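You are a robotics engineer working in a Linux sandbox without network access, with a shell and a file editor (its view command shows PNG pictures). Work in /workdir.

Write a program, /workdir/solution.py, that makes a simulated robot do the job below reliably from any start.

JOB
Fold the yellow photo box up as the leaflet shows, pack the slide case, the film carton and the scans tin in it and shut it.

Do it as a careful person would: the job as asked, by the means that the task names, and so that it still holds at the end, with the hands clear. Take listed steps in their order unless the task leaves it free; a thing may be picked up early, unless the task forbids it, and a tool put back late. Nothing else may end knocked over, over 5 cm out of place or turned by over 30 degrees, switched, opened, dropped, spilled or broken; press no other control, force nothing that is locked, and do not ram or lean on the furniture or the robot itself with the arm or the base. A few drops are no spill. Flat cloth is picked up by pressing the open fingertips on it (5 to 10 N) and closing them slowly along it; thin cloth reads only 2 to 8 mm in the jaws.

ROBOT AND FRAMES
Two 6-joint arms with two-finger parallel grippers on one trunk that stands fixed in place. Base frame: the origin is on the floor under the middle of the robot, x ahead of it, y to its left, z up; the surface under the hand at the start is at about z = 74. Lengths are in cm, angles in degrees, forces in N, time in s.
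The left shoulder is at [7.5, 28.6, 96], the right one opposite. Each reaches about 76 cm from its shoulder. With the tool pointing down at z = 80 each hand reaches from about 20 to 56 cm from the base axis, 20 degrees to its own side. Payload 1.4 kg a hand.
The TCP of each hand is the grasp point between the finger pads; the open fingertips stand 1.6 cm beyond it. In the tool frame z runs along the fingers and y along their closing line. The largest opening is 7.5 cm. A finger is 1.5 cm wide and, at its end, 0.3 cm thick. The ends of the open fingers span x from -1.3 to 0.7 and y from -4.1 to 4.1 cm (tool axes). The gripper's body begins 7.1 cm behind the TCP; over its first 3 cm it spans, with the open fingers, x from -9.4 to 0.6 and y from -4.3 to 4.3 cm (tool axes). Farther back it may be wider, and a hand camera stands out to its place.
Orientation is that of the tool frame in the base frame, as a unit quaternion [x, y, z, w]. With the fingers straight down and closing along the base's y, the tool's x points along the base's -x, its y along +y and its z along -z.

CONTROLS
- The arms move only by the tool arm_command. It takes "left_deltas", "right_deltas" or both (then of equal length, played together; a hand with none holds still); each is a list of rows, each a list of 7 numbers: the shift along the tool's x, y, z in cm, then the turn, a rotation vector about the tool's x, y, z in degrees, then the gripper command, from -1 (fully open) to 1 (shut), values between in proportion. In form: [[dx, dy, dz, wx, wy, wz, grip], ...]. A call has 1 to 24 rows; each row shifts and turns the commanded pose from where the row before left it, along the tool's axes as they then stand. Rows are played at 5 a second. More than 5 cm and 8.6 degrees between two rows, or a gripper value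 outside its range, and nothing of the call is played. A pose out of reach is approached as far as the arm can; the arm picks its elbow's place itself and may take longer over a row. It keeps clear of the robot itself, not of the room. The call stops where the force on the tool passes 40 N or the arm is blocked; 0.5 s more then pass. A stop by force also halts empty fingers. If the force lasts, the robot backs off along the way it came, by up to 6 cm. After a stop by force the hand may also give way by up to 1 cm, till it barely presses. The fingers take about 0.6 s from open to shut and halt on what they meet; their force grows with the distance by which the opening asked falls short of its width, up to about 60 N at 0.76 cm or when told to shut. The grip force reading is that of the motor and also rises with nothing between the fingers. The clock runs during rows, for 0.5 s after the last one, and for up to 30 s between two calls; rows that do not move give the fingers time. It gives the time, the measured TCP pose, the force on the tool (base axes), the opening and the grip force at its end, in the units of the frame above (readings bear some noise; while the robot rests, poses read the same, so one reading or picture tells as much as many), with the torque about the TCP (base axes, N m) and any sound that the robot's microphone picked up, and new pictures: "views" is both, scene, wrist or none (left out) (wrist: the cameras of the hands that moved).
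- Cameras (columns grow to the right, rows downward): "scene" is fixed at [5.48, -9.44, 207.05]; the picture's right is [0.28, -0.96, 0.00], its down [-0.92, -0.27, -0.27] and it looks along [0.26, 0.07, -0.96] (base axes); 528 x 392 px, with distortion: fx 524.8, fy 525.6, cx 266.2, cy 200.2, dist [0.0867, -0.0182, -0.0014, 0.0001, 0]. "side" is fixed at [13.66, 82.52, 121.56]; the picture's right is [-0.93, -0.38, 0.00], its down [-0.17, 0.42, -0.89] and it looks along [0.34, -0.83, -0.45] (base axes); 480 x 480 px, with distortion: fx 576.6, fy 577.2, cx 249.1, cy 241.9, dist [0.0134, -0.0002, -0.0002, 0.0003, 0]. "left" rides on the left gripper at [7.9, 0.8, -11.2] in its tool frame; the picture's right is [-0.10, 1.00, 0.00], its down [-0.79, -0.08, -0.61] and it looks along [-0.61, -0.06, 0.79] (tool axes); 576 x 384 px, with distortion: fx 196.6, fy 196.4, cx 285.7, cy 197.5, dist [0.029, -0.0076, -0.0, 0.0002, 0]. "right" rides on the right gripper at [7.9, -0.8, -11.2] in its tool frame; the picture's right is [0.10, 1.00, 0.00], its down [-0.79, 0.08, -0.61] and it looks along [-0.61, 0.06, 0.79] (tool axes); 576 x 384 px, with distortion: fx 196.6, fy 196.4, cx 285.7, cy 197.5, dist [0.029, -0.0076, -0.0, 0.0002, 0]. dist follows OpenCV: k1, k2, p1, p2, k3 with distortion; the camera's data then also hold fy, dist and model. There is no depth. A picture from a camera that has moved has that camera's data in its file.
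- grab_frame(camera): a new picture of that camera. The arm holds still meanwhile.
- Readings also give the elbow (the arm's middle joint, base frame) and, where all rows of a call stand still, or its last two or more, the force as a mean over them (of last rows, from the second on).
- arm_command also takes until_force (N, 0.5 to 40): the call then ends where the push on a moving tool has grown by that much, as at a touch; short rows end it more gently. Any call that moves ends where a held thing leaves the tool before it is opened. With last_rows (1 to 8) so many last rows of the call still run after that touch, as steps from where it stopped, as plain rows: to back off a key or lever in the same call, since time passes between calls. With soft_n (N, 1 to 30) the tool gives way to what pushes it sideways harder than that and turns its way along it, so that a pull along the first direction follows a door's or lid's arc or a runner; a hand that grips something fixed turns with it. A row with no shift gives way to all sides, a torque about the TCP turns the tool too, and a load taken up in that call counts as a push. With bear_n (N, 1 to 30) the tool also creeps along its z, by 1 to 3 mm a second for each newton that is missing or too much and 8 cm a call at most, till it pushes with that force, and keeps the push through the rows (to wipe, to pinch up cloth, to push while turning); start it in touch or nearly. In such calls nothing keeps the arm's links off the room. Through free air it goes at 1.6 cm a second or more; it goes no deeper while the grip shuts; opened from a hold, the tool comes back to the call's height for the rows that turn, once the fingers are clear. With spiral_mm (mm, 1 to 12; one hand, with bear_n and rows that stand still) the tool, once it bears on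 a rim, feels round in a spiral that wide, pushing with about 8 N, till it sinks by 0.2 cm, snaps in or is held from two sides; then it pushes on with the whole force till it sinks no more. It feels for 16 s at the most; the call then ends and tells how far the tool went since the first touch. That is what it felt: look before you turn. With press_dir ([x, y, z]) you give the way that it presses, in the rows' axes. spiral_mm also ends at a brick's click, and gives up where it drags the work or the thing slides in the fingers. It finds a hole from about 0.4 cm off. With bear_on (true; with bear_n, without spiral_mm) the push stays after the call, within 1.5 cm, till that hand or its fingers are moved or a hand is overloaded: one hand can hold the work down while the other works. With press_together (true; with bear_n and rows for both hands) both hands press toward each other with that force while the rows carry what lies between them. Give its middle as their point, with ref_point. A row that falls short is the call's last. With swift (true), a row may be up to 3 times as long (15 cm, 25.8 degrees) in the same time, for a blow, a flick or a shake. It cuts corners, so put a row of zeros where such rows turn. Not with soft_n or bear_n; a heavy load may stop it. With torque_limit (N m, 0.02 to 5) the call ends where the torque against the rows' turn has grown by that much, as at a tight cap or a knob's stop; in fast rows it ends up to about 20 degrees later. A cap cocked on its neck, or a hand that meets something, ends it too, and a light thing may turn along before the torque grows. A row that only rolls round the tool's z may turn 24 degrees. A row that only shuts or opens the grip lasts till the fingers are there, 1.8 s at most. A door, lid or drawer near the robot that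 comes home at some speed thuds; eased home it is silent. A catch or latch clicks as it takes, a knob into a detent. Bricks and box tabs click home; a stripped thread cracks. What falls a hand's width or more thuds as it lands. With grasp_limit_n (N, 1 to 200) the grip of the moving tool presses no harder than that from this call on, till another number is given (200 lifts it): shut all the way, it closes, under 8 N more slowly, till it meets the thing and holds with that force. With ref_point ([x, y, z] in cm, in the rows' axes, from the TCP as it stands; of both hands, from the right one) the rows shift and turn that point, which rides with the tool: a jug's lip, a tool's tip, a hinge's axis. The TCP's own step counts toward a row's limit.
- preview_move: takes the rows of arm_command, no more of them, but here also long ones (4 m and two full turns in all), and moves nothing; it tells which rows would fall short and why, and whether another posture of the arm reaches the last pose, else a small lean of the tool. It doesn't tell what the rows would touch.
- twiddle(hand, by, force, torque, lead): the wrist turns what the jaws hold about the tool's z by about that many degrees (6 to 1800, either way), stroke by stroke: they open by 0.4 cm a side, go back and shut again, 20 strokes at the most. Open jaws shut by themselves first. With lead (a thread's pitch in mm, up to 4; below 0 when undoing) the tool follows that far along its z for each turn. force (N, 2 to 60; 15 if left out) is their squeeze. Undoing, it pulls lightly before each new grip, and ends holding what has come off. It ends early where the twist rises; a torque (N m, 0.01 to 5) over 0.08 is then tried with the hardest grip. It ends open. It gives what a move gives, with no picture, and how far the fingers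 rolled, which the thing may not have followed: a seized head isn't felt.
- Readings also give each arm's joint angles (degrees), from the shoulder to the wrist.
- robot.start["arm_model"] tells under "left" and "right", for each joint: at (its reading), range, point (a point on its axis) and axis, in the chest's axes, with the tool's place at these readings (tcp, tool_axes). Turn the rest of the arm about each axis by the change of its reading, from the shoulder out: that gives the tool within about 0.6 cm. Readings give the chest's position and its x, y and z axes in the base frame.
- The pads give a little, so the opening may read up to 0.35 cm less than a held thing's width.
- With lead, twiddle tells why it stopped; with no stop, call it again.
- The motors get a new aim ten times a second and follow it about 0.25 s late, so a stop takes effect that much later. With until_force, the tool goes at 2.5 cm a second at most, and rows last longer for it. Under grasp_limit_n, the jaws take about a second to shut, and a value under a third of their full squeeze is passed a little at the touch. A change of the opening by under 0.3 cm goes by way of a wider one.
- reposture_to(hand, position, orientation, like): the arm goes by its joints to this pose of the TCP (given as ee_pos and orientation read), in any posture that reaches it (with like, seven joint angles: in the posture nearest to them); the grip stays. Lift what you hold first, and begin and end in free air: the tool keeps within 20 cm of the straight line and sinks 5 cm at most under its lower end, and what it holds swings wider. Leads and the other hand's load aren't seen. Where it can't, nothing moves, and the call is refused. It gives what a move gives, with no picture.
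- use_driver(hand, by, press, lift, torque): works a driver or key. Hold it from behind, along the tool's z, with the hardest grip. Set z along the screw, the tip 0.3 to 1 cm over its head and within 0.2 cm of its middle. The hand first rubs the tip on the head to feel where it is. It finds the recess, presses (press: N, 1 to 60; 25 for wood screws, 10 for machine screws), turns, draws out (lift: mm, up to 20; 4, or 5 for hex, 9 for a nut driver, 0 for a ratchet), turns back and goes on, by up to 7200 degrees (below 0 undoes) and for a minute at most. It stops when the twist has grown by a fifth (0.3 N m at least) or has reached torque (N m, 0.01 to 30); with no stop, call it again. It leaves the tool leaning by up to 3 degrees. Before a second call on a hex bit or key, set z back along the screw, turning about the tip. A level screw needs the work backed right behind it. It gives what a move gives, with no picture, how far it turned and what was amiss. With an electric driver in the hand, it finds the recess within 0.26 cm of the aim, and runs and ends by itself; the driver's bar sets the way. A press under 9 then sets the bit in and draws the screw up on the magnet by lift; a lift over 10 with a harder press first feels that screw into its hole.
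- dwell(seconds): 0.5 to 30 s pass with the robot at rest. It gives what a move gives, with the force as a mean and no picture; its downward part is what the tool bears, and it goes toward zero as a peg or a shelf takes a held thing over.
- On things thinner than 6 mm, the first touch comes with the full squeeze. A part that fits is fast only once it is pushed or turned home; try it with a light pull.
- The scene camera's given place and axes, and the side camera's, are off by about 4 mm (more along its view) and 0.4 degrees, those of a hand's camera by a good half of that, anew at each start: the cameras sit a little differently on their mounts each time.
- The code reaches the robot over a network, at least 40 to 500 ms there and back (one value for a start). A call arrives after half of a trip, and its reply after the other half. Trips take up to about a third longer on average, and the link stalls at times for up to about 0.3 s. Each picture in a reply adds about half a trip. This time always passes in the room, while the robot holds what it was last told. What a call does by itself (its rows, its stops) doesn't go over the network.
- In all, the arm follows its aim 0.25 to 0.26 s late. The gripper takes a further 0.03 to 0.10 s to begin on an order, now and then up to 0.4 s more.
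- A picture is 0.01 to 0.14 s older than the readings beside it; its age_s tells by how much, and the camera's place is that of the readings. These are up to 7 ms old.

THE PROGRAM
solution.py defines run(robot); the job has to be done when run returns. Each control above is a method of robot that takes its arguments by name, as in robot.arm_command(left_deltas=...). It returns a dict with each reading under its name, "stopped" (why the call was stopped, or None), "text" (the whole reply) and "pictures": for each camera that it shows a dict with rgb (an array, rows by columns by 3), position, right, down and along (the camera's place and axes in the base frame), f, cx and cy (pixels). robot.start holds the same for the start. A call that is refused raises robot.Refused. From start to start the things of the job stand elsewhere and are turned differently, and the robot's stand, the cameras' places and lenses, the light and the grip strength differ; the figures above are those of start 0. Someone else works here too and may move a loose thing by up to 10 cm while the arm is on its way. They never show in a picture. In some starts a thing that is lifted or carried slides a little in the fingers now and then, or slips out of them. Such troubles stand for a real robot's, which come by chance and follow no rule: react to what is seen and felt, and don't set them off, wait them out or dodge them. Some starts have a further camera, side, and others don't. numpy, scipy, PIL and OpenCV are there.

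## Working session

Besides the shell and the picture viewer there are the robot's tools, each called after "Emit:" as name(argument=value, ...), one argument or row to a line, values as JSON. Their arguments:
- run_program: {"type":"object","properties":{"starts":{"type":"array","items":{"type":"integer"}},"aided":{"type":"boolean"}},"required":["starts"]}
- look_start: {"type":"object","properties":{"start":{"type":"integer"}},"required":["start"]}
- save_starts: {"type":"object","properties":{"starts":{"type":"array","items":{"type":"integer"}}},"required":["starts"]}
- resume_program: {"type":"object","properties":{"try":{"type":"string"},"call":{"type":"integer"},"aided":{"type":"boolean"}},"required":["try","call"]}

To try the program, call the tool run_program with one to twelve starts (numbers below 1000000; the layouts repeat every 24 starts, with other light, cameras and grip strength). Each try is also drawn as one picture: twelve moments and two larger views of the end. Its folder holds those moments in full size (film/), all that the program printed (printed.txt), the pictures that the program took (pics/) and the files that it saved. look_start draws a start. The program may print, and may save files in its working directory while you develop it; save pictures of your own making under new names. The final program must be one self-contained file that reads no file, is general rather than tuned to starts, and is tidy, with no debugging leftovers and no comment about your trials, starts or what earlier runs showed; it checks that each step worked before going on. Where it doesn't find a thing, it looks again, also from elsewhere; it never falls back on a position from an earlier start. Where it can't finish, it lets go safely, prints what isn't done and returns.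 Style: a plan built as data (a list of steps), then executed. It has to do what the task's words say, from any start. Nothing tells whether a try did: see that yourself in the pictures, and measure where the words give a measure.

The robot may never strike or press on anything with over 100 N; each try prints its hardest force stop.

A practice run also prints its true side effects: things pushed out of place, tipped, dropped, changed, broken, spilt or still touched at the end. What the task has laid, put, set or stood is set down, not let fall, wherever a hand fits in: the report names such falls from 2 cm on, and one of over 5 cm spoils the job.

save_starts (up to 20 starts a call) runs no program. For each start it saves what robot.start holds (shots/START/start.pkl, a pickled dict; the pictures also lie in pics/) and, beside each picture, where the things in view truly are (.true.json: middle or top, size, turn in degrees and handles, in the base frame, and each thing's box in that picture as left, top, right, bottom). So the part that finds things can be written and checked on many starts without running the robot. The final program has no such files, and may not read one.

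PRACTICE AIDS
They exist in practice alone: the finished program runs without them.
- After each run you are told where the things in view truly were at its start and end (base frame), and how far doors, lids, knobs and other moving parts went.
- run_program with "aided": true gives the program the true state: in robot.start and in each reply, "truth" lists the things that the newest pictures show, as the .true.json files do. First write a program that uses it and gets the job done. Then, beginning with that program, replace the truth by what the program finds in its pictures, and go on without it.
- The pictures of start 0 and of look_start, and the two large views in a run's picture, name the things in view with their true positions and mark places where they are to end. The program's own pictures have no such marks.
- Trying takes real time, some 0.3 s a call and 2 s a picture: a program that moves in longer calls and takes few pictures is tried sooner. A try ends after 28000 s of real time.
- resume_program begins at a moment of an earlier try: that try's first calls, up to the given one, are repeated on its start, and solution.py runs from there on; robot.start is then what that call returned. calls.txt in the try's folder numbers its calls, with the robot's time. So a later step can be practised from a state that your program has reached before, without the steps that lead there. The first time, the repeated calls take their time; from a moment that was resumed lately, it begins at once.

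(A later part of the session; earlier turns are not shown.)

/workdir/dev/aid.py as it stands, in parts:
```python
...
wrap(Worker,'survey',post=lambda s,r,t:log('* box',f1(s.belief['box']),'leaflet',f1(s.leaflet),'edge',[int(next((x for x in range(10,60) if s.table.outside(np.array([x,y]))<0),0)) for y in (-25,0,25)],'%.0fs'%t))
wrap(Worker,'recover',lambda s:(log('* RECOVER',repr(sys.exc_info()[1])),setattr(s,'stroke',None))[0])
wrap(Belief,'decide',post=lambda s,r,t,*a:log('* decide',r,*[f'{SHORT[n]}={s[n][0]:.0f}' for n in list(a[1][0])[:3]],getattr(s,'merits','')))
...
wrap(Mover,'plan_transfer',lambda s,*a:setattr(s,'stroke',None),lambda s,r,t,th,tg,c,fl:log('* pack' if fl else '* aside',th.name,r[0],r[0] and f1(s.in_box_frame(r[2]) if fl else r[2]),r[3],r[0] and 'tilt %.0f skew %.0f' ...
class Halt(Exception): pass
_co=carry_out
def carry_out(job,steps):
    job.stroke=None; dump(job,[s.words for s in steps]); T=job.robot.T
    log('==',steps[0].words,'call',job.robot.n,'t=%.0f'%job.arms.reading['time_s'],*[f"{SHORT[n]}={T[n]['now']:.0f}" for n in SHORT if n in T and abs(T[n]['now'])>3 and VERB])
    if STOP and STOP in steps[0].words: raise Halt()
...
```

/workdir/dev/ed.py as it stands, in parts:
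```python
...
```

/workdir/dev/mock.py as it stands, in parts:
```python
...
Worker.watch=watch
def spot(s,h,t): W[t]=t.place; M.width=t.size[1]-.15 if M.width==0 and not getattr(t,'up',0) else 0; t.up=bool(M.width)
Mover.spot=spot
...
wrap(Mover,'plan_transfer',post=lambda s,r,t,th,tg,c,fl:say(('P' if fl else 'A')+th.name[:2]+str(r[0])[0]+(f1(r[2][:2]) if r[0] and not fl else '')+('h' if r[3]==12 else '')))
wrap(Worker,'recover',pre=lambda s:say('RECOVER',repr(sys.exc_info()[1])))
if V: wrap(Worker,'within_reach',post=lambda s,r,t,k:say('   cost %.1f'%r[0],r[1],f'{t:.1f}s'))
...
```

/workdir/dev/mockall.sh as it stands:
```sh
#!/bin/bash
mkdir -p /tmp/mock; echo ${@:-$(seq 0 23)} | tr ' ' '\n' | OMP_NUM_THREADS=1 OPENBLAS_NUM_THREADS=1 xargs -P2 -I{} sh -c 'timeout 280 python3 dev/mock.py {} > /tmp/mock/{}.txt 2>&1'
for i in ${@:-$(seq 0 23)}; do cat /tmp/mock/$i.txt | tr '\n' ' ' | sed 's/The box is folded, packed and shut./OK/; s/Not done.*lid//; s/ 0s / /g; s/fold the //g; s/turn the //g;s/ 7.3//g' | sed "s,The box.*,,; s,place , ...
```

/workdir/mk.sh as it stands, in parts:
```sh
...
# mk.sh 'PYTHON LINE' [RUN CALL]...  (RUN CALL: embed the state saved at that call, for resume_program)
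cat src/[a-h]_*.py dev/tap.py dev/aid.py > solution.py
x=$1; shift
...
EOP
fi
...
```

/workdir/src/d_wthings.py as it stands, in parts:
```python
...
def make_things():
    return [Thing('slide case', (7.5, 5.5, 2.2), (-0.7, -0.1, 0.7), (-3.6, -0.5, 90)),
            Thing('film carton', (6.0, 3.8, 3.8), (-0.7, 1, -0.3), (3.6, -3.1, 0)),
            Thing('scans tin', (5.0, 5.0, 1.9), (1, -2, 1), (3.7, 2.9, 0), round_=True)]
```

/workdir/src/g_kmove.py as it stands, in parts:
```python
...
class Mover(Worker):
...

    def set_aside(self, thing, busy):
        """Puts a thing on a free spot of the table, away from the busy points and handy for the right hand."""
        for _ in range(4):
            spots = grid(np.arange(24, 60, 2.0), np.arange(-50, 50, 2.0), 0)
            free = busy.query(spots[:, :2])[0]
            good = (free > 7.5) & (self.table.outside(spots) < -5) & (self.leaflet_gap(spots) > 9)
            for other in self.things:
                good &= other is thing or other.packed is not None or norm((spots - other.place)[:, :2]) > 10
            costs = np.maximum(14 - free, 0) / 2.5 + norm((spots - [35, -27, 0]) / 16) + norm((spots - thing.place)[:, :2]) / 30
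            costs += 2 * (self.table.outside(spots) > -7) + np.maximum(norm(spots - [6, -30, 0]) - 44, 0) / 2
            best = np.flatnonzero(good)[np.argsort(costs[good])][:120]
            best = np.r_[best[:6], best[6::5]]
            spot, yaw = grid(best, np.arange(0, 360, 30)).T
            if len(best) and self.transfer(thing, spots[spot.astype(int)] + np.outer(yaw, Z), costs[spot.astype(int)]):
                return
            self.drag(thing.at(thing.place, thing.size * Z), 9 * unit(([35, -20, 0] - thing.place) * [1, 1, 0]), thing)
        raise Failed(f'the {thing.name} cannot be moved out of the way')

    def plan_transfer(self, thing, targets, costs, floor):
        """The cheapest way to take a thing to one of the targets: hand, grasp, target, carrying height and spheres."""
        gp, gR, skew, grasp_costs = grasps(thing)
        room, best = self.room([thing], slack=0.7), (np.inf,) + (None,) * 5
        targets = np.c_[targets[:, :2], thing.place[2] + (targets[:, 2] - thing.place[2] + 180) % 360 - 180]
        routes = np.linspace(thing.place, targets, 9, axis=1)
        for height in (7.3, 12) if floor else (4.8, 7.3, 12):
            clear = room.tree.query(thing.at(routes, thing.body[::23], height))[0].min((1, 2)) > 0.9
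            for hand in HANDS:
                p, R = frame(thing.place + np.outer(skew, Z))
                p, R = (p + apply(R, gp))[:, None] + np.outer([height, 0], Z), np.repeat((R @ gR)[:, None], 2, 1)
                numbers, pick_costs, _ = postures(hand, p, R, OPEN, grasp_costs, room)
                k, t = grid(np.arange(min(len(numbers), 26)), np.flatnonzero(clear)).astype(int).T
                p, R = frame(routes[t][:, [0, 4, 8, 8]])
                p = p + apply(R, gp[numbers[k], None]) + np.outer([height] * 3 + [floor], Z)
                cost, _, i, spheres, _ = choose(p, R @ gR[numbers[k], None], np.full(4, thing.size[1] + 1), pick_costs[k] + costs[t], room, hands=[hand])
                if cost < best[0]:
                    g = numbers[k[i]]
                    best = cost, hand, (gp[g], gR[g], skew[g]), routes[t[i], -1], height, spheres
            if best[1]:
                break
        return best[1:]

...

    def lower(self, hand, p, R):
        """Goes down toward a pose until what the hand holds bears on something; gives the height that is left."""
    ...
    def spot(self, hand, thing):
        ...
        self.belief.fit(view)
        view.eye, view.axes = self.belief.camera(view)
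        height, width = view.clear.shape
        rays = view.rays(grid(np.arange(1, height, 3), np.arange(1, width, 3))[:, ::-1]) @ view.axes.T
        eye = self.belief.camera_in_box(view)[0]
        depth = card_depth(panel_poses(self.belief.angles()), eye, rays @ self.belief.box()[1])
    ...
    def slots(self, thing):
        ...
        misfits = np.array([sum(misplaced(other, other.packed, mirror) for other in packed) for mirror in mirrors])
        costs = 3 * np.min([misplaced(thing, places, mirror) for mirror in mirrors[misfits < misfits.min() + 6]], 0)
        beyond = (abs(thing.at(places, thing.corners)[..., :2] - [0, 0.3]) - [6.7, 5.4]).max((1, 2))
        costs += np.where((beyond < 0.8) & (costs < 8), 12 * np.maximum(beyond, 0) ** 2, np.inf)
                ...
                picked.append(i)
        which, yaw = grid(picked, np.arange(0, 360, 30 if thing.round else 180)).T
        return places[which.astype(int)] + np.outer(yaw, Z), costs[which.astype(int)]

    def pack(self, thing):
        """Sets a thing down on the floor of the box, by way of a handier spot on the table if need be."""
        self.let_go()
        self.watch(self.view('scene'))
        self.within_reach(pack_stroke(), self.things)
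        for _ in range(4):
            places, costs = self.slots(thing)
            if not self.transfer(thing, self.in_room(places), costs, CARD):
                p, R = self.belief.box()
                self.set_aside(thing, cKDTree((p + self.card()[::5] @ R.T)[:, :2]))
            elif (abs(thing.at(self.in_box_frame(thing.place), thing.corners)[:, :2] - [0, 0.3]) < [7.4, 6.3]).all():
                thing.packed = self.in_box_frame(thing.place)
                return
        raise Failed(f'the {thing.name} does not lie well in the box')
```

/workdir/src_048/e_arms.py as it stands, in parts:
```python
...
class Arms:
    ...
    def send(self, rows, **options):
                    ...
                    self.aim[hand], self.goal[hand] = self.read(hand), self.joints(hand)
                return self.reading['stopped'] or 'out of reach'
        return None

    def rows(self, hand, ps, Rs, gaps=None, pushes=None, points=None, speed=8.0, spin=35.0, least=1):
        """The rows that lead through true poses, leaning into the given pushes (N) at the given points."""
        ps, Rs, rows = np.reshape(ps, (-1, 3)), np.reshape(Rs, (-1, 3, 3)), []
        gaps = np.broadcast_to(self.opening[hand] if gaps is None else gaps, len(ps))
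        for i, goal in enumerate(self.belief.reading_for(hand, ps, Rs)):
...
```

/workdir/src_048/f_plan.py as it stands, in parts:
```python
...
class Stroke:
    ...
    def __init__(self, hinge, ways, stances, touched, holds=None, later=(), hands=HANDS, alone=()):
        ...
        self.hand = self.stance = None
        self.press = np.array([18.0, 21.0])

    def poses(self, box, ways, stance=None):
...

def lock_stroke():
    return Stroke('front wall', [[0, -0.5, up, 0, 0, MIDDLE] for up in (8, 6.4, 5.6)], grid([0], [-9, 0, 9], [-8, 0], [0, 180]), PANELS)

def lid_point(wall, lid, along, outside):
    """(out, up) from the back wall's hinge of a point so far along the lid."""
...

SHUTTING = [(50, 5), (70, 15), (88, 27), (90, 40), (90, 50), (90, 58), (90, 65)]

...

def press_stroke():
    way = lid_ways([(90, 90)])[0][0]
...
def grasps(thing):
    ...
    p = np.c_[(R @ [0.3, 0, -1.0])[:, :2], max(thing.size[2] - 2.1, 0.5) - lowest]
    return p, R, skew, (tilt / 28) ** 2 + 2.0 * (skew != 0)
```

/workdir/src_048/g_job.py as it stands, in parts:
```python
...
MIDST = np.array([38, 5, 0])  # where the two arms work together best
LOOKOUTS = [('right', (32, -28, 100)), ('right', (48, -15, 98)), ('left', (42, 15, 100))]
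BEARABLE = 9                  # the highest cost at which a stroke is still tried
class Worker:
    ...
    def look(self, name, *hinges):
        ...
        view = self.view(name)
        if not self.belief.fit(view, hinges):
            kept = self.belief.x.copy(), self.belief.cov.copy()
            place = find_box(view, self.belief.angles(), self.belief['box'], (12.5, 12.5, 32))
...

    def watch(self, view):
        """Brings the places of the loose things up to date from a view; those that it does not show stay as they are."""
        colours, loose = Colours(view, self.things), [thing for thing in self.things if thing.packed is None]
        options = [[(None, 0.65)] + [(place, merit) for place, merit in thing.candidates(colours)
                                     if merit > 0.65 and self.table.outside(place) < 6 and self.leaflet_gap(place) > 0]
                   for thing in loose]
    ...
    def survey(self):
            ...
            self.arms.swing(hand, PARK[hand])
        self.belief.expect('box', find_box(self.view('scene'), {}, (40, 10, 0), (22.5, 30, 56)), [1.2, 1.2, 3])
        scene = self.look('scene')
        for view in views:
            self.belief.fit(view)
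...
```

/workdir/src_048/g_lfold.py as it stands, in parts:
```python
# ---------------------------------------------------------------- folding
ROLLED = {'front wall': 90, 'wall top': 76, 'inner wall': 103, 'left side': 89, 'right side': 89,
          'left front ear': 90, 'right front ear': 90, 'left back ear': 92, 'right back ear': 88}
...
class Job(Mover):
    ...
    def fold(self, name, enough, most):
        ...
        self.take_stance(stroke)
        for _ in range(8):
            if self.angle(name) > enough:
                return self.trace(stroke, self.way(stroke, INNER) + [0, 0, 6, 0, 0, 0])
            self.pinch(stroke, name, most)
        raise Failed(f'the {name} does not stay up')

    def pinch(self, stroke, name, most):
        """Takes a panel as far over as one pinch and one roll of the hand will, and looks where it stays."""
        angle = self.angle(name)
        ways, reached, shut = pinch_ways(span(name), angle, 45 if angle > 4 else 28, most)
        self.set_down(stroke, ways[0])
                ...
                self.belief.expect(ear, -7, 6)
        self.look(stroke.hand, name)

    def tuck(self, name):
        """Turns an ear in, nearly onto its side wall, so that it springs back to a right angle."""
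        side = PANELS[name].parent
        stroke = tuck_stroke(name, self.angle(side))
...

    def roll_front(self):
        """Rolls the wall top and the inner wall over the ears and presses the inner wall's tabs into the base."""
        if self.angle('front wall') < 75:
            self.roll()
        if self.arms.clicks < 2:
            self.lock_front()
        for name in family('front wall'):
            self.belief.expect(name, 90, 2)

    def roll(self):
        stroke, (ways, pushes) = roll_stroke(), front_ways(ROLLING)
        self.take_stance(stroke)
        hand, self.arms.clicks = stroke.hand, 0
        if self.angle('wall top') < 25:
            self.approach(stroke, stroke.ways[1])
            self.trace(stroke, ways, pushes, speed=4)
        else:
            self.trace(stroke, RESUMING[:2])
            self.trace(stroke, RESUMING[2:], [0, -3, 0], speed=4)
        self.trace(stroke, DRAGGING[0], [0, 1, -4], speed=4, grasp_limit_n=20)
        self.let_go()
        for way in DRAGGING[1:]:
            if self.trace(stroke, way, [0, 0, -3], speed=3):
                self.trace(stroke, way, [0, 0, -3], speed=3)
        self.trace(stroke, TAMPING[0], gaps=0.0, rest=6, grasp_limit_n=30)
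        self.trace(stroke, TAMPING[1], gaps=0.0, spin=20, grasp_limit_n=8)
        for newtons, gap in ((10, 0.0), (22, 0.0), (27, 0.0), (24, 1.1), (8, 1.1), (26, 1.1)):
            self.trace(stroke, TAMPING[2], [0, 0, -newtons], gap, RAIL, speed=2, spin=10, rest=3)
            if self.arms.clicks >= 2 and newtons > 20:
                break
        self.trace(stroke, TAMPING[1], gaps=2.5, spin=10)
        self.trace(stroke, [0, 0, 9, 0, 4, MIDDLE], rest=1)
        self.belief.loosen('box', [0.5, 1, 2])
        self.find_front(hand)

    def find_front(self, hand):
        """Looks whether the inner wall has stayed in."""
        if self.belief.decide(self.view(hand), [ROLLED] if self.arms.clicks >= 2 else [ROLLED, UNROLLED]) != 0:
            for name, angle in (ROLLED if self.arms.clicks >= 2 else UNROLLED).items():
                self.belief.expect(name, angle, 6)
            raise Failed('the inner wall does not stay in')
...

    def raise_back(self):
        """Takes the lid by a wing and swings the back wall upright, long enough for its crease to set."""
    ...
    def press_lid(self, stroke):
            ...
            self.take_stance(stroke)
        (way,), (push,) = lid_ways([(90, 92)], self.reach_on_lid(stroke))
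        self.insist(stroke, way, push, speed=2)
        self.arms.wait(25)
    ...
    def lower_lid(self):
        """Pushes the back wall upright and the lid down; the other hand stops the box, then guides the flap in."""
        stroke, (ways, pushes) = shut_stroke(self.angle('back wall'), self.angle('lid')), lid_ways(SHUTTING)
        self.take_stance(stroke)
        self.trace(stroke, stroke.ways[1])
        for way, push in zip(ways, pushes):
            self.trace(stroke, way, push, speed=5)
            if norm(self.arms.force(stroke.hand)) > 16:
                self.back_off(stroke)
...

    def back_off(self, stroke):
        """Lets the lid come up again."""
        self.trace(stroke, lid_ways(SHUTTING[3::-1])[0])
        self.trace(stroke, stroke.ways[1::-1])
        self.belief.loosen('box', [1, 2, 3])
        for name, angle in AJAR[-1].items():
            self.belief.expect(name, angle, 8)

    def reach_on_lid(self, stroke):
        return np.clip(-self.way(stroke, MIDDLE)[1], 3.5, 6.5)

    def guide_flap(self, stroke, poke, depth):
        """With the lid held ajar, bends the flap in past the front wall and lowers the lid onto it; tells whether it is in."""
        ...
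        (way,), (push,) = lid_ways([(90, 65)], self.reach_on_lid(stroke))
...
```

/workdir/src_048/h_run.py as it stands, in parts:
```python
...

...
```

```bash
cd /workdir && cat > /tmp/e.py <<'E'
import sys; sys.path.insert(0,'dev')
from ed import sub,cut
# A
sub('e_arms','''                return self.reading['stopped'] or 'out of reach'
        return None
''','''                return self.reading['stopped'] or 'out of reach'
        for hand in rows:
            idle = not any(played[hand][count - 1][:6]) and norm(self.force(hand)) < 6
            if idle and norm(self.read(hand)[0] - self.aim[hand][0]) > 2.2:
                self.aim[hand], self.goal[hand] = self.read(hand), self.joints(hand)
        return None
''')
# B
sub('g_lfold','''        self.look(stroke.hand, name)

    def tuck(''','''        self.look(stroke.hand, name)
        if angle < 4 and self.angle(name) > 11:
            self.belief.expect(name, 11, 4)

    def tuck(''')
# H
sub('g_lfold',"'wall top': 76, 'inner wall': 103","'wall top': 80, 'inner wall': 100")
cut('g_lfold','    def roll_front(self):','    def raise_back(self):','''    def roll_front(self):
        """Rolls the wall top and the inner wall over the ears and presses the inner wall's tabs into the base."""
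        stroke = roll_stroke() if self.angle('front wall') < 75 else tamp_stroke()
        self.take_stance(stroke)
        if stroke.holds:
            self.roll(stroke)
        else:
            self.trace(stroke, stroke.ways[1])
        locked = any(self.tamp(stroke, gap, roll) for gap, roll in ((0.78, 0), (0.83, 4), (0.76, -3)))
        self.trace(stroke, TAMPING[1], gaps=2.5, spin=10)
        self.trace(stroke, tamp_stroke().ways[0], rest=1)
        self.belief.loosen('box', [0.5, 1, 2])
        for name, angle in (ROLLED if locked else UNROLLED).items():
            self.belief.expect(name, angle, 5)
        self.belief.decide(self.view(stroke.hand), [ROLLED] if locked else [ROLLED, UNROLLED])
        if not locked:
            raise Failed('the tabs of the inner wall have not clicked in')

    def roll(self, stroke):
        """Takes the inner wall over and drags it down between the jaws."""
        if self.angle('wall top') < 25:
            self.approach(stroke, stroke.ways[1])
            self.trace(stroke, *front_ways(ROLLING), speed=4)
        else:
            self.trace(stroke, RESUMING[:2])
            self.trace(stroke, RESUMING[2:], [0, -3, 0], speed=4)
        self.trace(stroke, DRAGGING[0], [0, 1, -4], speed=4, grasp_limit_n=20)
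        self.let_go()
        for way in DRAGGING[1:]:
            if self.trace(stroke, way, [0, 0, -3], speed=3):
                self.trace(stroke, way, [0, 0, -3], speed=3)
        self.trace(stroke, TAMPING[0], gaps=0.0, rest=4, grasp_limit_n=30)

    def tamp(self, stroke, gap, roll):
        """Squeezes the inner wall onto the ears, eases the grip and bears on the wall top; tells whether both tabs clicked."""
        clicks, ways = self.arms.clicks, TAMPING + [0, 0, 0, roll, 0, 0, 0]
        self.arms.grip(stroke.hand, 0.0, rows=4, grasp_limit_n=30)
        self.trace(stroke, ways[1], gaps=0.0, spin=20)
        self.arms.grip(stroke.hand, gap, rows=4)
        for newtons in (10, 21, 26, 31):
            stopped = self.trace(stroke, ways[2], [0, 0, -newtons], gap, RAIL, speed=2, spin=10, rest=3)
            if stopped or self.arms.force(stroke.hand)[2] > 29 or self.arms.clicks >= clicks + 2 and newtons > 20:
                break
        self.trace(stroke, ways[1], gaps=gap, spin=10)
        return self.arms.clicks >= 2

''')
sub('g_lfold','''        clicks, ways = self.arms.clicks, TAMPING + [0, 0, 0, roll, 0, 0, 0]''','''        ways = TAMPING + [0, 0, 0, roll, 0, 0, 0]''')
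sub('g_lfold','self.arms.clicks >= clicks + 2 and','self.arms.clicks >= 2 and')
sub('g_lfold','''        if self.angle('wall top') < 25:
            self.approach(stroke, stroke.ways[1])
            self.trace(stroke, *front''','''        self.arms.clicks = 0
        if self.angle('wall top') < 25:
            self.approach(stroke, stroke.ways[1])
            self.trace(stroke, *front''')
cut('f_plan','def lock_stroke():','def lid_point(','''def tamp_stroke():
    ways = np.vstack([[0, 0, 9, 0, 4, MIDDLE, 0], TAMPING[0] + [0, 0, 0, 0, 2.5, 0, 0], TAMPING[2]])
    return Stroke('front wall', ways, grid([5.3], [0], [0], [180]), FRONT, hands=['right'])


''')
# F
cut('f_plan','SHUTTING = [','def press_stroke():','''SHUTTING = [(50, 5), (70, 15), (88, 27), (90, 38), (90, 47), (90, 55)]


def shut_ways(wall, lid):
    """The fingertips come in behind the card and push until the lid is ajar; gives the ways and the pushes.

    A lid that is bent already would bring its wings down on the back ears, so then the back wall itself is pushed first.
    """
    if lid < 30:
        behind = [lid_point(wall, lid, 14.25, 0) + polar(along, 52, 3) for along in (4, -6)]
        ways, pushes = lid_ways(SHUTTING)
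    else:
        behind = [(9, 11), polar(4.8, wall, 2.5)]
        spots = [polar(4.4, angle, 0.6) for angle in (wall, 74, 92)] + [lid_point(90, 55, along, 0.1) + [0.4, -0.3] for along in (0.6, 2.2, 4, 5.5)]
        ways, pushes = [[0, *spot, -38, 0, MIDDLE] for spot in spots], np.tile([0, -3, 0], (len(spots), 1))
    return np.vstack([[[0, *spot, -38, 0, MIDDLE] for spot in behind], ways]), np.vstack([np.zeros((2, 3)), pushes])


def shut_stroke(wall=37, lid=0):
    ways = np.vstack([shut_ways(wall, lid)[0][[0, 1, 2, 5]], lid_ways([(90, 65), (90, 90)])[0]])
    later = [{'back wall': wall, 'lid': lid} for wall, lid in ((88, 27), (90, 50), (90, 65))]
    return Stroke('back wall', ways, grid([-1.5, 0, 1.5], [-16, -8, 0, 8, 16], [-5, 0, 5], [270]), family('back wall'), stop_holds(), later)


''')
sub('f_plan',"        self.press = np.array([18.0, 21.0])\n","        self.press, self.lift = np.array([18.0, 21.0]), 0.0\n")
sub('g_lfold',"(way,), (push,) = lid_ways([(90, 92)], self.reach_on_lid(stroke))\n        self.insist","(way,), (push,) = self.on_lid(stroke, 92)\n        self.insist")
sub('g_lfold','''        stroke, (ways, pushes) = shut_stroke(self.angle('back wall'), self.angle('lid')), lid_ways(SHUTTING)
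        self.take_stance(stroke)
        self.trace(stroke, stroke.ways[1])
        for way, push in zip(ways, pushes):
            self.trace(stroke, way, push, speed=5)
''','''        angles = self.angle('back wall'), self.angle('lid')
        stroke, (ways, pushes) = shut_stroke(*angles), shut_ways(*angles)
        self.take_stance(stroke)
        self.trace(stroke, ways[1])
        for way, push in zip(ways[2:], pushes[2:]):
            self.trace(stroke, way, push, speed=5)
''')
cut('g_lfold','    def back_off(self, stroke):','        self.trace(poke, flap[2])','''    def back_off(self, stroke):
        """Lets the lid come up again."""
        self.trace(stroke, lid_ways(SHUTTING[3::-1])[0])
        self.trace(stroke, stroke.ways[1::-1], rest=2)
        self.belief.loosen('box', [1, 2, 3])
        self.belief.decide(self.view(stroke.hand), AJAR[2:])

    def on_lid(self, stroke, *angles):
        """The ways and pushes by which the fingertips, going straight down, take the lid to these angles."""
        ways, pushes = lid_ways([(90, angle) for angle in angles], np.clip(-self.way(stroke, MIDDLE)[1], 4.4, 6.5))
        return ways + [0, 0, stroke.lift, 0, 0, 0], pushes

    def hold_ajar(self, stroke, hand, angle):
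        """Brings the lid to an angle, going by what the other hand's camera shows."""
        for _ in range(4):
            _, out, up = self.way(stroke, MIDDLE)[:3]
            angles = np.arange(40, 90.0)
            heights = lid_ways([(90, each) for each in angles], max(-out, 3))[0][:, 2]
            self.belief.loosen('box', [0.4, 0.8, 1.5])
            for name, value, spread in (('back wall', 89, 2), ('lid', np.interp(stroke.lift - up, -heights, angles), 6),
                                        ('flap', min(self.angle('flap'), 65), 6)):
                self.belief.expect(name, value, spread)
            self.look(hand)
            seen = self.angle('back wall') + self.angle('lid') - 90
            stroke.lift = np.clip(up - np.interp(seen, angles, heights), -1.2, 1.2)
            if abs(seen - angle) < 3:
                break
            (way,), (push,) = self.on_lid(stroke, angle)
            self.trace(stroke, way, push, speed=3, rest=3)

    def guide_flap(self, stroke, poke, depth):
        """With the lid held ajar, bends the flap in past the front wall and lowers the lid onto it; tells whether it is in."""
        ahead = foremost(self.belief.box()[1].T @ self.arms.pose(poke.hand)[1]) @ poke.axes
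        flap = np.array([[0, out - ahead[1], up - ahead[2], 0, 0, MIDDLE] for out, up in (
            (4.5, 8), (4.3, 12.3), (0.8, 10.3), (-2.3 - depth, 8.6), (-2.1 - depth, 7.7), (-1.3, 7.2), (1.5, 7.0))])
        if self.angle('lid') > 70:
            self.trace(stroke, *self.on_lid(stroke, 58))
        self.trace(poke, flap[:2], rest=2)
        self.hold_ajar(stroke, poke.hand, 62)
        lid, pushes = self.on_lid(stroke, 62, 69, 76, 85)
''')
sub('g_lfold',"down = self.way(stroke, MIDDLE)[2] < lid[2, 2] + 0.2","down = self.way(stroke, MIDDLE)[2] < lid[2, 2] + 0.2")
# D, E
sub('f_plan','''    return p, R, skew, (tilt / 28) ** 2 + 2.0 * (skew != 0)
''','''    return p, R, skew, (tilt / 28) ** 2 + 2.0 * (skew != 0)


def jaw_room(p, R, points):
    """How far the jaws may be open on their way down to each tool pose, with none of the points under or between them."""
    x, y, z = np.moveaxis((np.vstack([points, points - 2.5 * Z]) - p[..., None, :]) @ R, -1, 0)
    back = TIP + 0.3 - z
    beside = (back > 0) & (back < 8.5) & (x < 1.1) & (x > -1.7 - 1.1 * back)
    return np.where(beside, 2 * (abs(y) - 0.6 - 0.15 * back), OPEN).min(-1, initial=OPEN)
''')
cut('g_kmove','    def set_aside(self, thing, busy):','    def lower(self, hand, p, R):','''    def set_aside(self, thing, busy):
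        """Puts a thing on a free spot of the table, away from the busy points and handy for the right hand."""
        spots, radius = grid(np.arange(24, 62, 2.0), np.arange(-50, 50, 2.0), 0), norm(thing.size[:2]) / 2
        for _ in range(4):
            others = [norm((spots - other.place)[:, :2]) for other in self.things if other is not thing and other.packed is None]
            spare = np.array([busy.query(spots[:, :2])[0] - 1.5, -self.table.outside(spots), self.leaflet_gap(spots) - 2.5,
                              np.min(others, 0, initial=99) - 4.5 + 0 * spots[:, 0]]) - radius
            costs = np.maximum(2.5 - spare, 0).sum(0) + np.maximum(8 - spare[0], 0) / 2.5 + norm((spots - thing.place)[:, :2]) / 30
            costs += norm((spots - HANDY) / 16) + np.maximum(norm(spots - [6, -30, 0]) - 44, 0) / 2
            good = np.flatnonzero((spare > 0).all(0))
            best = good[np.argsort(costs[good])][:120]
            spot, yaw = grid(np.r_[best[:6], best[6::5]], np.arange(0, 360, 30)).T
            if not len(best):
                break
            if self.transfer(thing, spots[spot.astype(int)] + np.outer(yaw, Z), costs[spot.astype(int)]):
                return
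            self.drag(thing.at(thing.place, thing.size * Z), self.free_way(thing), thing)
        raise Failed(f'the {thing.name} cannot be moved out of the way')

    def free_way(self, thing):
        """A way along which a thing can be slid to where it lies freer and handier."""
        length, bearing = grid([4, 9], np.arange(0, 360, 20)).T
        ways, (p, R) = length[:, None] * np.c_[cosd(bearing), sind(bearing), 0 * bearing], self.belief.box()
        tree = cKDTree(np.vstack([p + self.card() @ R.T, *[self.body(other) for other in self.things if other is not thing]])[:, :2])
        ends = thing.place + ways
        gaps = tree.query(thing.at(np.linspace(thing.place, ends, 4, axis=1), thing.body[::5])[..., :2])[0].min(-1)
        safe = (gaps.min(1) > min(gaps[0, 0], 2) - 0.5) & (self.table.outside(ends) < -5) & (self.leaflet_gap(ends) > 6)
        if not safe.any():
            raise Failed(f'the {thing.name} cannot be reached')
        return ways[np.where(safe, np.maximum(5 - gaps[:, -1], 0) + norm((ends - HANDY)[:, :2]) / 4, np.inf).argmin()]

    def openings(self, thing, p, R):
        """How far the jaws can be open as they come down round a thing."""
        points = self.room([thing]).tree.data
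        return jaw_room(p, R, points[norm((points - thing.place)[:, :2]) < 14])

    def plan_transfer(self, thing, targets, costs, floor):
        """The cheapest way to take a thing to one of the targets: hand, grasp, target, carrying height and spheres."""
        gp, gR, skew, grasp_costs = grasps(thing)
        room, best = self.room([thing], slack=0.7), (np.inf,) + (None,) * 5
        targets = np.c_[targets[:, :2], thing.place[2] + (targets[:, 2] - thing.place[2] + 180) % 360 - 180]
        routes = np.linspace(thing.place, targets, 9, axis=1)
        p, R = frame(thing.place + np.outer(skew, Z))
        pick = p + apply(R, gp), R @ gR
        gaps = self.openings(thing, *pick)
        grasp_costs += np.where(gaps >= np.where(skew, OPEN, thing.size[1] + 1.3), 0.8 * (OPEN - gaps), np.inf)
        for height in (7.3, 12) if floor else (4.8, 7.3, 12):
            clear = room.tree.query(thing.at(routes, thing.body[::23], height))[0].min((1, 2)) > 0.9
            for hand in HANDS:
                p, R = pick[0][:, None] + np.outer([height, 0], Z), np.repeat(pick[1][:, None], 2, 1)
                numbers, pick_costs, _ = postures(hand, p, R, thing.size[1] + 1.3, grasp_costs, room)
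                k, t = grid(np.arange(min(len(numbers), 26)), np.flatnonzero(clear)).astype(int).T
                p, R = frame(routes[t][:, [0, 4, 8, 8]])
                p = p + apply(R, gp[numbers[k], None]) + np.outer([height] * 3 + [floor], Z)
                cost, _, i, spheres, _ = choose(p, R @ gR[numbers[k], None], np.full(4, thing.size[1] + 1), pick_costs[k] + costs[t], room, hands=[hand])
                if cost < best[0]:
                    g = numbers[k[i]]
                    best = cost, hand, (gp[g], gR[g], skew[g]), routes[t[i], -1], height, spheres
            if best[1]:
                break
        return best[1:]

    def transfer(self, thing, targets, costs, floor=0.0):
        """Picks a thing up and sets it down at the best of the targets (x, y, yaw); gives False if none can be reached."""
        def pose(places, lift):
            p, R = frame(places)
            return p + R @ grasp[0] + lift * Z, R @ grasp[1]

        for _ in range(3):
            hand, grasp, target, height, spheres = self.plan_transfer(thing, targets, costs, floor)
            if hand is None:
                return False
            planned, box = thing.place, self.belief['box'].copy()
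            self.make_way(OTHER[hand], spheres)
            self.go(hand, *pose(planned + grasp[2] * Z, height))
            self.arms.grip(hand, OPEN, rows=4)
            self.spot(hand, thing)
            start, lying = thing.place + grasp[2] * Z, CARD * self.in_box(thing.place)
            gap = self.openings(thing, *pose(start, lying))
            if norm((thing.place - planned) / [3, 3, 20]) < 1 and gap > thing.size[1] + 0.8:
                break
        else:
            raise Failed(f'the {thing.name} cannot be taken')
        self.arms.settle(hand, *pose(start, max(thing.size[2] + 0.3, 5.5 * (gap < OPEN))), gap)
        self.arms.follow(hand, *pose(start, lying), speed=4, rest=1)
        self.arms.grip(hand, 0.0, rows=6, grasp_limit_n=22)
        width = self.arms.gap(hand)
        if not -0.35 < width - thing.size[1] < 0.08:
            self.arms.grip(hand, gap, rows=4)
            self.arms.follow(hand, *pose(start, height))
            raise Failed(f'the {thing.name} is not alone in the jaws')
        route = np.linspace(start, target, 7)
        self.arms.follow(hand, *pose(route, height), speed=10, spin=30, rest=1)
        self.keeps(hand, thing, width)
        if floor and self.stays(hand):
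            target = self.in_room(self.in_box_frame(target, box))
        elif floor:
            self.arms.follow(hand, *pose(route[::-1], height), speed=10, spin=30)
            target, floor = start, lying
        self.arms.settle(hand, *pose(target, min(height - 0.7, 5.5)))
        for _ in range(4):
            self.keeps(hand, thing, width)
            above = self.lower(hand, *pose(target, floor))
            if above < 1.3:
                break
            self.arms.follow(hand, *pose(target, floor + above + 1))
            target = target + 0.7 * self.way_out(thing, target, above)
            self.arms.settle(hand, *pose(target, floor + above + 1))
        self.arms.grip(hand, min(width + 1.1, OPEN), rows=4)
        self.arms.follow(hand, *pose(target, height), rest=1)
        thing.place = target
        self.spot(hand, thing)
        return True

    def stays(self, hand):
        """Whether the hand's camera shows the box about where it was."""
        try:
            self.confirm(hand)
        except Failed:
            return False
        return True

''')
sub('g_job',"LOOKOUTS = [","HANDY = np.array([35, -27, 0])  # where the right hand picks things up best\nLOOKOUTS = [")
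cut('g_kmove','    def pack(self, thing):',"        raise Failed(f'the {thing.name} does not lie well in the box')",'''    def pack(self, thing):
        """Sets a thing down on the floor of the box, by way of a handier spot on the table if need be."""
        self.let_go()
        self.watch(self.view('scene'))
        for _ in range(5):
            self.within_reach(pack_stroke(), self.things)
            places, costs = self.slots(thing)
            moved = self.transfer(thing, self.in_room(places), costs, CARD)
            reach = abs(thing.at(self.in_box_frame(thing.place), thing.corners)[:, :2] - [0, 0.3])
            if (reach < ([7.4, 6.3] if moved else [8.1, 6.8])).all():
                thing.packed = self.in_box_frame(thing.place)
                return
            if not moved:
                p, R = self.belief.box()
                self.set_aside(thing, cKDTree((p + self.card()[::5] @ R.T)[:, :2]))
''')
sub('g_kmove','''        costs = 3 * np.min([misplaced(thing, places, mirror) for mirror in mirrors[misfits < misfits.min() + 6]], 0)
''','''        costs = np.min([3 * misplaced(thing, places, mirror) + 1 - mirror[1] for mirror in mirrors[misfits < misfits.min() + 6]], 0)
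''')
sub('g_kmove','''        which, yaw = grid(picked,''','''        if not picked:
            raise Failed(f'there is no room in the box for the {thing.name}')
        which, yaw = grid(picked,''')
sub('d_wthings',"(3.6, -3.1, 0)","(3.6, 3.1, 0)")
sub('d_wthings',"(3.7, 2.9, 0)","(3.7, -2.7, 0)")
sub('d_wthings',"(-3.6, -0.5, 90)","(-3.6, 0, 90)")
sub('g_job',"[(None, 0.65)]","[(None, 0.55)]")
sub('g_job',"if merit > 0.65","if merit > 0.55")
# G
cut('g_job','''        if not self.belief.fit(view, hinges):
            kept =''','''        view.eye, view.axes = self.belief.camera(view)
        return view

    def watch''','''        if not (self.belief.fit(view, hinges) or self.refit(view, hinges, self.belief['box'], (12.5, 12.5, 32))
                or name == 'scene' and self.refit(view, hinges, *ANYWHERE)):
            raise Failed('the box was not seen')
''')
sub('g_job','''    def watch(self, view):''','''    def refit(self, view, hinges, middle, span):
        """Searches a view for the box within a span of places; tells whether it was found."""
        kept = self.belief.x.copy(), self.belief.cov.copy()
        self.belief.expect('box', find_box(view, self.belief.angles(), middle, span), [1.2, 1.2, 4])
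        if self.belief.fit(view, hinges):
            return True
        self.belief.x, self.belief.cov = kept
        return False

    def look_round(self):
        """Looks for the box from above and, failing that, through the hands' cameras."""
        for name, p in [('scene', None), *LOOKOUTS]:
            if p:
                self.go(name, np.array(p, float), DOWN)
                self.arms.wait(0.5)
            try:
                return self.look(name)
            except Failed:
                continue
            finally:
                if p:
                    self.park(name)
        raise Failed('the box was not found')

    def watch(self, view):''')
sub('g_job',"find_box(self.view('scene'), {}, (40, 10, 0), (22.5, 30, 56)), [1.2, 1.2, 3])","find_box(self.view('scene'), {}, *ANYWHERE), [1.2, 1.2, 3])")
sub('g_job',"HANDY =","ANYWHERE = (40, 10, 0), (22.5, 30, 56)  # the middle and the span of the places where the box may lie\nHANDY =")
sub('g_job','''        self.look('scene')
        self.search([thing for thing in self.things if thing.packed is None])''','''        for name in HINGES:
            self.belief.loosen(name, 4 * (self.angle(name) > 10))
        self.look_round()
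        self.search([thing for thing in self.things if thing.packed is None])''')
cut('h_run','''    for _ in range(7):''','    raise trouble','''    for _ in range(8):
        try:
            if isinstance(trouble, OutOfReach):
                job.relocate([Step(step.words, step.action, step.args, trouble.stroke, step.leaves), *steps[1:]])
            elif trouble:
                job.recover()
            return step.action(job, *step.args)
        except Failed as error:
            trouble = error
''')
sub('dev/aid.py',"lambda s:(log('* RECOVER',repr(sys.exc_info()[1])),","lambda s:(log('* RECOVER',LAST[-1:]),")
sub('dev/aid.py',"class Halt(Exception): pass","class Halt(Exception): pass\nLAST=[]\ndef _fi(s,*a): Exception.__init__(s,*a); LAST.append(a[0])\nFailed.__init__=_fi\nwrap(Job,'hold_ajar',post=lambda s,r,t,k,*a:log('* ajar lift %.2f'%k.lift))")
sub('dev/mock.py',"wrap(Worker,'recover',pre=lambda s:say('RECOVER',repr(sys.exc_info()[1])))","LAST=[]\ndef _fi(s,*a): Exception.__init__(s,*a); LAST.append(a[0])\nFailed.__init__=_fi\nwrap(Worker,'recover',pre=lambda s:say('RECOVER',LAST[-1:]))")
sub('dev/mock.py',"t.size[1]-.15 if","t.size[1]-.1 if")
E
python3 /tmp/e.py; cat dev/mockall.sh; time dev/mockall.sh 1 3 22 8
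```

```text
#!/bin/bash
mkdir -p /tmp/mock; echo ${@:-$(seq 0 23)} | tr ' ' '\n' | OMP_NUM_THREADS=1 OPENBLAS_NUM_THREADS=1 xargs -P2 -I{} sh -c 'timeout 280 python3 dev/mock.py {} > /tmp/mock/{}.txt 2>&1'
for i in ${@:-$(seq 0 23)}; do cat /tmp/mock/$i.txt | tr '\n' ' ' | sed 's/The box is folded, packed and shut./OK/; s/Not done.*lid//; s/ 0s / /g; s/fold the //g; s/turn the //g;s/ 7.3//g' | sed "s,The box.*,,; s,place ,,g; s,<\([a-z ]*\)>,<\1,g; s, right,R,g; s, left,L,g; s, 4.8,,g; s, [1-3]s , ,g; s,  *, ,g" | cut -c1-${W:-700}; echo; done
#1 [43 8 -19] <right back ear in [38 0 -5] 17s c <left wing up [52 0 20] c <back wall up [38 6 0] c Pslr Pfir Pscr OK calls 388 sim 794 cpu 39 

#3 [40 -0 -16] <left side up [44 4 15] 12s Ascr[36 -32] c <right front ear in [37 2 -5] 12s c <left wing up [50 2 20] c <back wall up [37 6 0] c Pslr PfiN Afir[40 -22] Pfir Pscr OK calls 416 sim 844 cpu 46 

#22 [26 21 33] <left side up [40 -2 10] 23s Asll[56 10] Ascr[58 -14] c <roll the inner wall over the ears [34 0 -5] c Psll PfiN Afir[48 -20] Pfir Pscr <shut the lid [32 6 0] c OK calls 422 sim 858 cpu 45 

#8 [47 21 12] <left side up [49 10 25] 4s Afir[38 -26] Ascr[48 -30] c <right front ear in [43 -4 -15] 9s Afir[38 -34] c <left wing up [52 0 15] c <back wall up [43 4 -10] c PslN AslN DRAG slide [-8 -3 0] Aslr[40 -20] Pslr Pfir Pscr OK calls 455 sim 929 cpu 32 

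real	1m25.328s
user	2m23.470s
sys	0m9.269s
```

```bash
cd /workdir
./mk.sh "VERB=True" && rm -rf src_049 && cp -r src src_049
```

```text
(no output)
```

Emit:
run_program(
  starts=[30,31,34,35,38,40,41,42,43,44,47,57],
  aided=true,
)

```text
start 30: the program ran to its end; ended at 1223 s after 564 calls; force stops 7, the hardest at 123 N; side effects: scans tin was let fall 3 cm into its place; picture: runs/049_start30/film.png
truly, at the start (base frame, cm): yellow photo box middle [29.7, -3.8, 74.1], turned 17.0 degrees; slide case middle [33.5, -27.7, 75.1], turned -27.0 degrees; yellow photo box inside top [29.6, -3.7, 74.3], turned 17.0 degrees; film carton middle [46.9, -24.8, 75.9], turned -62.0 degrees; scans tin middle [21.1, -28.2, 74.9], turned -25.0 degrees; yellow photo box left side middle [18.8, -7.1, 74.1], turned to -0.0 degrees (shut 90.0, open 0.0); yellow photo box back wall middle [26.7, 6.0, 74.1], turned to -0.0 degrees (shut 90.0, open 0.0); yellow photo box front wall middle [32.7, -13.7, 74.1], turned to -0.0 degrees (shut 90.0, open 0.0); yellow photo box left back ear middle [15.9, 2.7, 74.1], turned to 0.0 degrees (shut 90.0, open 0.0); yellow photo box left front ear middle [21.8, -16.9, 74.1], turned to -0.0 degrees (shut 90.0, open 0.0); yellow photo box wall top middle [33.5, -16.6, 74.1], turned to -0.0 degrees (shut 90.0, open 0.0); yellow photo box right side middle [40.5, -0.5, 74.1], turned to -0.0 degrees (shut 90.0, open 0.0); yellow photo box inner wall middle [34.4, -19.4, 74.1], turned to -0.0 degrees (shut 90.0, open 0.0); yellow photo box right back ear middle [37.5, 9.3, 74.1], turned to 0.0 degrees (shut 90.0, open 0.0); yellow photo box right front ear middle [43.5, -10.4, 74.1], turned to -0.0 degrees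 (shut 90.0, open 0.0); yellow photo box lid middle [23.8, 15.4, 74.1], turned to 0.0 degrees (shut 90.0, open 0.0)
truly, at the end (base frame, cm): yellow photo box middle [37.3, 4.5, 74.1], turned 3.0 degrees; slide case middle [33.6, 4.8, 75.4], turned 94.0 degrees; yellow photo box inside top [37.2, 4.7, 74.3], turned 3.0 degrees; film carton middle [40.4, 8.2, 76.2], turned 3.0 degrees; scans tin middle [41.0, 2.8, 75.2], turned -82.0 degrees; yellow photo box left back ear middle [31.1, 11.5, 76.8], turned to 90.5 degrees (shut 90.0, open 0.0); yellow photo box back wall middle [36.8, 12.3, 76.8], turned to 88.2 degrees (shut 90.0, open 0.0); yellow photo box right back ear middle [42.6, 12.2, 76.8], turned to 89.5 degrees (shut 90.0, open 0.0); yellow photo box lid middle [37.2, 5.2, 79.1], turned to 94.4 degrees (shut 90.0, open 0.0); yellow photo box left lid wing middle [29.1, 4.5, 77.1], turned to 91.9 degrees (shut 90.0, open 0.0); yellow photo box left side middle [28.6, 4.1, 76.8], turned to 89.7 degrees (shut 90.0, open 0.0)
truly, parts that move: yellow photo box left side turns from 90 (shut) to 0 (open) degrees: -0 at the start, -0 to 140.7 on the way, 89.7 at the end; yellow photo box back wall turns from 90 (shut) to 0 (open) degrees: -0 at the start, -1 to 90.6 on the way, 88.2 at the end; yellow photo box front wall turns from 90 (shut) to 0 (open) degrees: -0 at the start, -0.2 to 90.5 on the way, 89.5 at the end; yellow photo box left back ear turns from 90 (shut) to 0 (open) degrees: 0 at the start, -12.5 to 170.9 on the way, 90.5 at the end; yellow photo box left front ear turns from 90 (shut) to 0 (open) degrees: -0 at the start, -12.5 to 171.9 on the way, 89.6 at the end; yellow photo box wall top turns from 90 (shut) to 0 (open) degrees: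 -0 at the start, -0.6 to 88.7 on the way, 81.9 at the end; yellow photo box right side turns from 90 (shut) to 0 (open) degrees: -0 at the start, -0 to 146.8 on the way, 89.7 at the end; yellow photo box inner wall turns from 90 (shut) to 0 (open) degrees: -0 at the start, -0 to 108.4 on the way, 97.3 at the end
The box is folded, packed and shut.

start 31: the program ran to its end; ended at 1268 s after 595 calls; force stops 0; side effects: none; picture: runs/049_start31/film.png
truly, at the start (base frame, cm): yellow photo box middle [45.0, 18.8, 74.1], turned -4.0 degrees; slide case middle [47.7, -8.0, 75.1], turned -73.0 degrees; yellow photo box inside top [45.0, 19.0, 74.3], turned -4.0 degrees; film carton middle [59.3, 0.5, 75.9], turned -28.0 degrees; scans tin middle [34.0, -6.6, 74.9], turned 25.0 degrees; yellow photo box left side middle [33.7, 19.7, 74.1], turned to -0.0 degrees (shut 90.0, open 0.0); yellow photo box left back ear middle [34.5, 29.9, 74.1], turned to 0.0 degrees (shut 90.0, open 0.0); yellow photo box left front ear middle [32.9, 9.4, 74.1], turned to -0.0 degrees (shut 90.0, open 0.0); yellow photo box back wall middle [45.8, 29.1, 74.1], turned to -0.0 degrees (shut 90.0, open 0.0); yellow photo box inner wall middle [43.7, 2.6, 74.1], turned to -0.0 degrees (shut 90.0, open 0.0); yellow photo box front wall middle [44.1, 8.5, 74.1], turned to -0.0 degrees (shut 90.0, open 0.0); yellow photo box wall top middle [43.9, 5.5, 74.1], turned to -0.0 degrees (shut 90.0, open 0.0); yellow photo box left lid wing middle [36.3, 40.0, 74.1], turned to 0.0 degrees (shut 90.0, open 0.0); yellow photo box lid middle [46.5, 38.9, 74.1], turned to 0.0 degrees (shut 90.0, open 0.0); yellow photo box right side middle [56.2, 17.9, 74.1], turned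 to -0.0 degrees (shut 90.0, open 0.0); yellow photo box right back ear middle [57.0, 28.1, 74.1], turned to 0.0 degrees (shut 90.0, open 0.0)
truly, at the end (base frame, cm): yellow photo box middle [36.2, 7.0, 74.1], turned 5.0 degrees; slide case middle [32.8, 6.8, 75.4], turned 96.0 degrees; yellow photo box inside top [36.2, 7.1, 74.3], turned 5.0 degrees; film carton middle [39.8, 10.5, 76.2], turned 5.0 degrees; scans tin middle [40.3, 4.7, 75.2], turned 90.0 degrees; yellow photo box left back ear middle [29.9, 13.8, 76.8], turned to 89.5 degrees (shut 90.0, open 0.0); yellow photo box back wall middle [35.5, 14.7, 76.8], turned to 88.8 degrees (shut 90.0, open 0.0); yellow photo box right back ear middle [41.3, 14.8, 76.8], turned to 89.5 degrees (shut 90.0, open 0.0); yellow photo box lid middle [36.1, 7.6, 79.1], turned to 93.8 degrees (shut 90.0, open 0.0); yellow photo box left lid wing middle [28.0, 6.7, 77.1], turned to 91.8 degrees (shut 90.0, open 0.0); yellow photo box left side middle [27.5, 6.2, 76.8], turned to 89.6 degrees (shut 90.0, open 0.0); yellow photo box right lid wing middle [44.1, 8.0, 77.1], turned to 95.1 degrees (shut 90.0, open 0.0)
truly, parts that move: yellow photo box left side turns from 90 (shut) to 0 (open) degrees: -0 at the start, -0 to 141.3 on the way, 89.6 at the end; yellow photo box left back ear turns from 90 (shut) to 0 (open) degrees: 0 at the start, -13.7 to 167.4 on the way, 89.5 at the end; yellow photo box left front ear turns from 90 (shut) to 0 (open) degrees: -0 at the start, -13.8 to 172 on the way, 89.6 at the end; yellow photo box back wall turns from 90 (shut) to 0 (open) degrees: -0 at the start, -1.4 to 90.6 on the way, 88.8 at the end; yellow photo box inner wall turns from 90 (shut) to 0 (open) degrees: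 -0 at the start, -0.1 to 123.5 on the way, 101.9 at the end; yellow photo box front wall turns from 90 (shut) to 0 (open) degrees: -0 at the start, -0.3 to 90.6 on the way, 89.6 at the end; yellow photo box wall top turns from 90 (shut) to 0 (open) degrees: -0 at the start, -0.3 to 79.7 on the way, 77.1 at the end; yellow photo box left lid wing turns from 90 (shut) to 0 (open) degrees: 0 at the start, 0 to 158.6 on the way, 91.8 at the end
The box is folded, packed and shut.

start 34: the program ran to its end; ended at 1050 s after 523 calls; force stops 1, the hardest at 43 N; side effects: none; picture: runs/049_start34/film.png
truly, at the start (base frame, cm): yellow photo box middle [26.6, 8.8, 74.1], turned 25.0 degrees; slide case middle [45.0, -20.8, 75.1], turned 179.0 degrees; yellow photo box inside top [26.5, 8.9, 74.3], turned 25.0 degrees; film carton middle [43.8, -12.1, 75.9], turned 99.0 degrees; scans tin middle [21.9, -15.8, 74.9], turned -161.0 degrees; yellow photo box right side middle [36.8, 13.6, 74.1], turned to -0.0 degrees (shut 90.0, open 0.0); yellow photo box front wall middle [30.9, -0.6, 74.1], turned to -0.0 degrees (shut 90.0, open 0.0); yellow photo box right front ear middle [41.1, 4.3, 74.1], turned to -0.0 degrees (shut 90.0, open 0.0); yellow photo box wall top middle [32.2, -3.3, 74.1], turned to -0.0 degrees (shut 90.0, open 0.0); yellow photo box inner wall middle [33.5, -5.9, 74.1], turned to -0.0 degrees (shut 90.0, open 0.0); yellow photo box back wall middle [22.2, 18.1, 74.1], turned to -0.0 degrees (shut 90.0, open 0.0); yellow photo box right back ear middle [32.4, 22.9, 74.1], turned to 0.0 degrees (shut 90.0, open 0.0); yellow photo box left side middle [16.3, 4.0, 74.1], turned to -0.0 degrees (shut 90.0, open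 0.0); yellow photo box left front ear middle [20.7, -5.3, 74.1], turned to -0.0 degrees (shut 90.0, open 0.0); yellow photo box left back ear middle [12.0, 13.3, 74.1], turned to 0.0 degrees (shut 90.0, open 0.0); yellow photo box lid middle [18.0, 27.0, 74.1], turned to -0.0 degrees (shut 90.0, open 0.0)
truly, at the end (base frame, cm): yellow photo box middle [37.2, 5.4, 74.1], turned 4.0 degrees; slide case middle [33.5, 5.9, 75.4], turned -85.0 degrees; yellow photo box inside top [37.2, 5.6, 74.3], turned 4.0 degrees; film carton middle [40.4, 9.3, 76.2], turned 4.0 degrees; scans tin middle [41.1, 3.1, 75.2], turned 176.0 degrees; yellow photo box left back ear middle [31.0, 12.3, 76.8], turned to 90.8 degrees (shut 90.0, open 0.0); yellow photo box back wall middle [36.7, 13.2, 76.8], turned to 88.1 degrees (shut 90.0, open 0.0); yellow photo box right back ear middle [42.4, 13.1, 76.8], turned to 89.5 degrees (shut 90.0, open 0.0); yellow photo box lid middle [37.2, 6.1, 79.1], turned to 94.5 degrees (shut 90.0, open 0.0); yellow photo box left lid wing middle [29.1, 5.3, 77.1], turned to 92.0 degrees (shut 90.0, open 0.0); yellow photo box left side middle [28.6, 4.8, 76.8], turned to 89.7 degrees (shut 90.0, open 0.0)
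truly, parts that move: yellow photo box right side turns from 90 (shut) to 0 (open) degrees: -0 at the start, -0 to 146.8 on the way, 89.7 at the end; yellow photo box front wall turns from 90 (shut) to 0 (open) degrees: -0 at the start, -0.8 to 90.6 on the way, 89.6 at the end; yellow photo box right front ear turns from 90 (shut) to 0 (open) degrees: -0 at the start, -27.9 to 166.3 on the way, 89.6 at the end; yellow photo box wall top turns from 90 (shut) to 0 (open) degrees: -0 at the start, -1.3 to 80 on the way, 77.5 at the end; yellow photo box inner wall turns from 90 (shut) to 0 (open) degrees: -0 at the start, -0 to 126.7 on the way, 101.5 at the end; yellow photo box back wall turns from 90 (shut) to 0 (open) degrees: -0 at the start, -0.8 to 90.5 on the way, 88.1 at the end; yellow photo box right back ear turns from 90 (shut) to 0 (open) degrees: 0 at the start, -27.9 to 155.9 on the way, 89.5 at the end; yellow photo box left side turns from 90 (shut) to 0 (open) degrees: -0 at the start, -0 to 139 on the way, 89.7 at the end
The box is folded, packed and shut.

start 35: the program ran to its end; ended at 1107 s after 588 calls; force stops 0; side effects: none; picture: runs/049_start35/film.png
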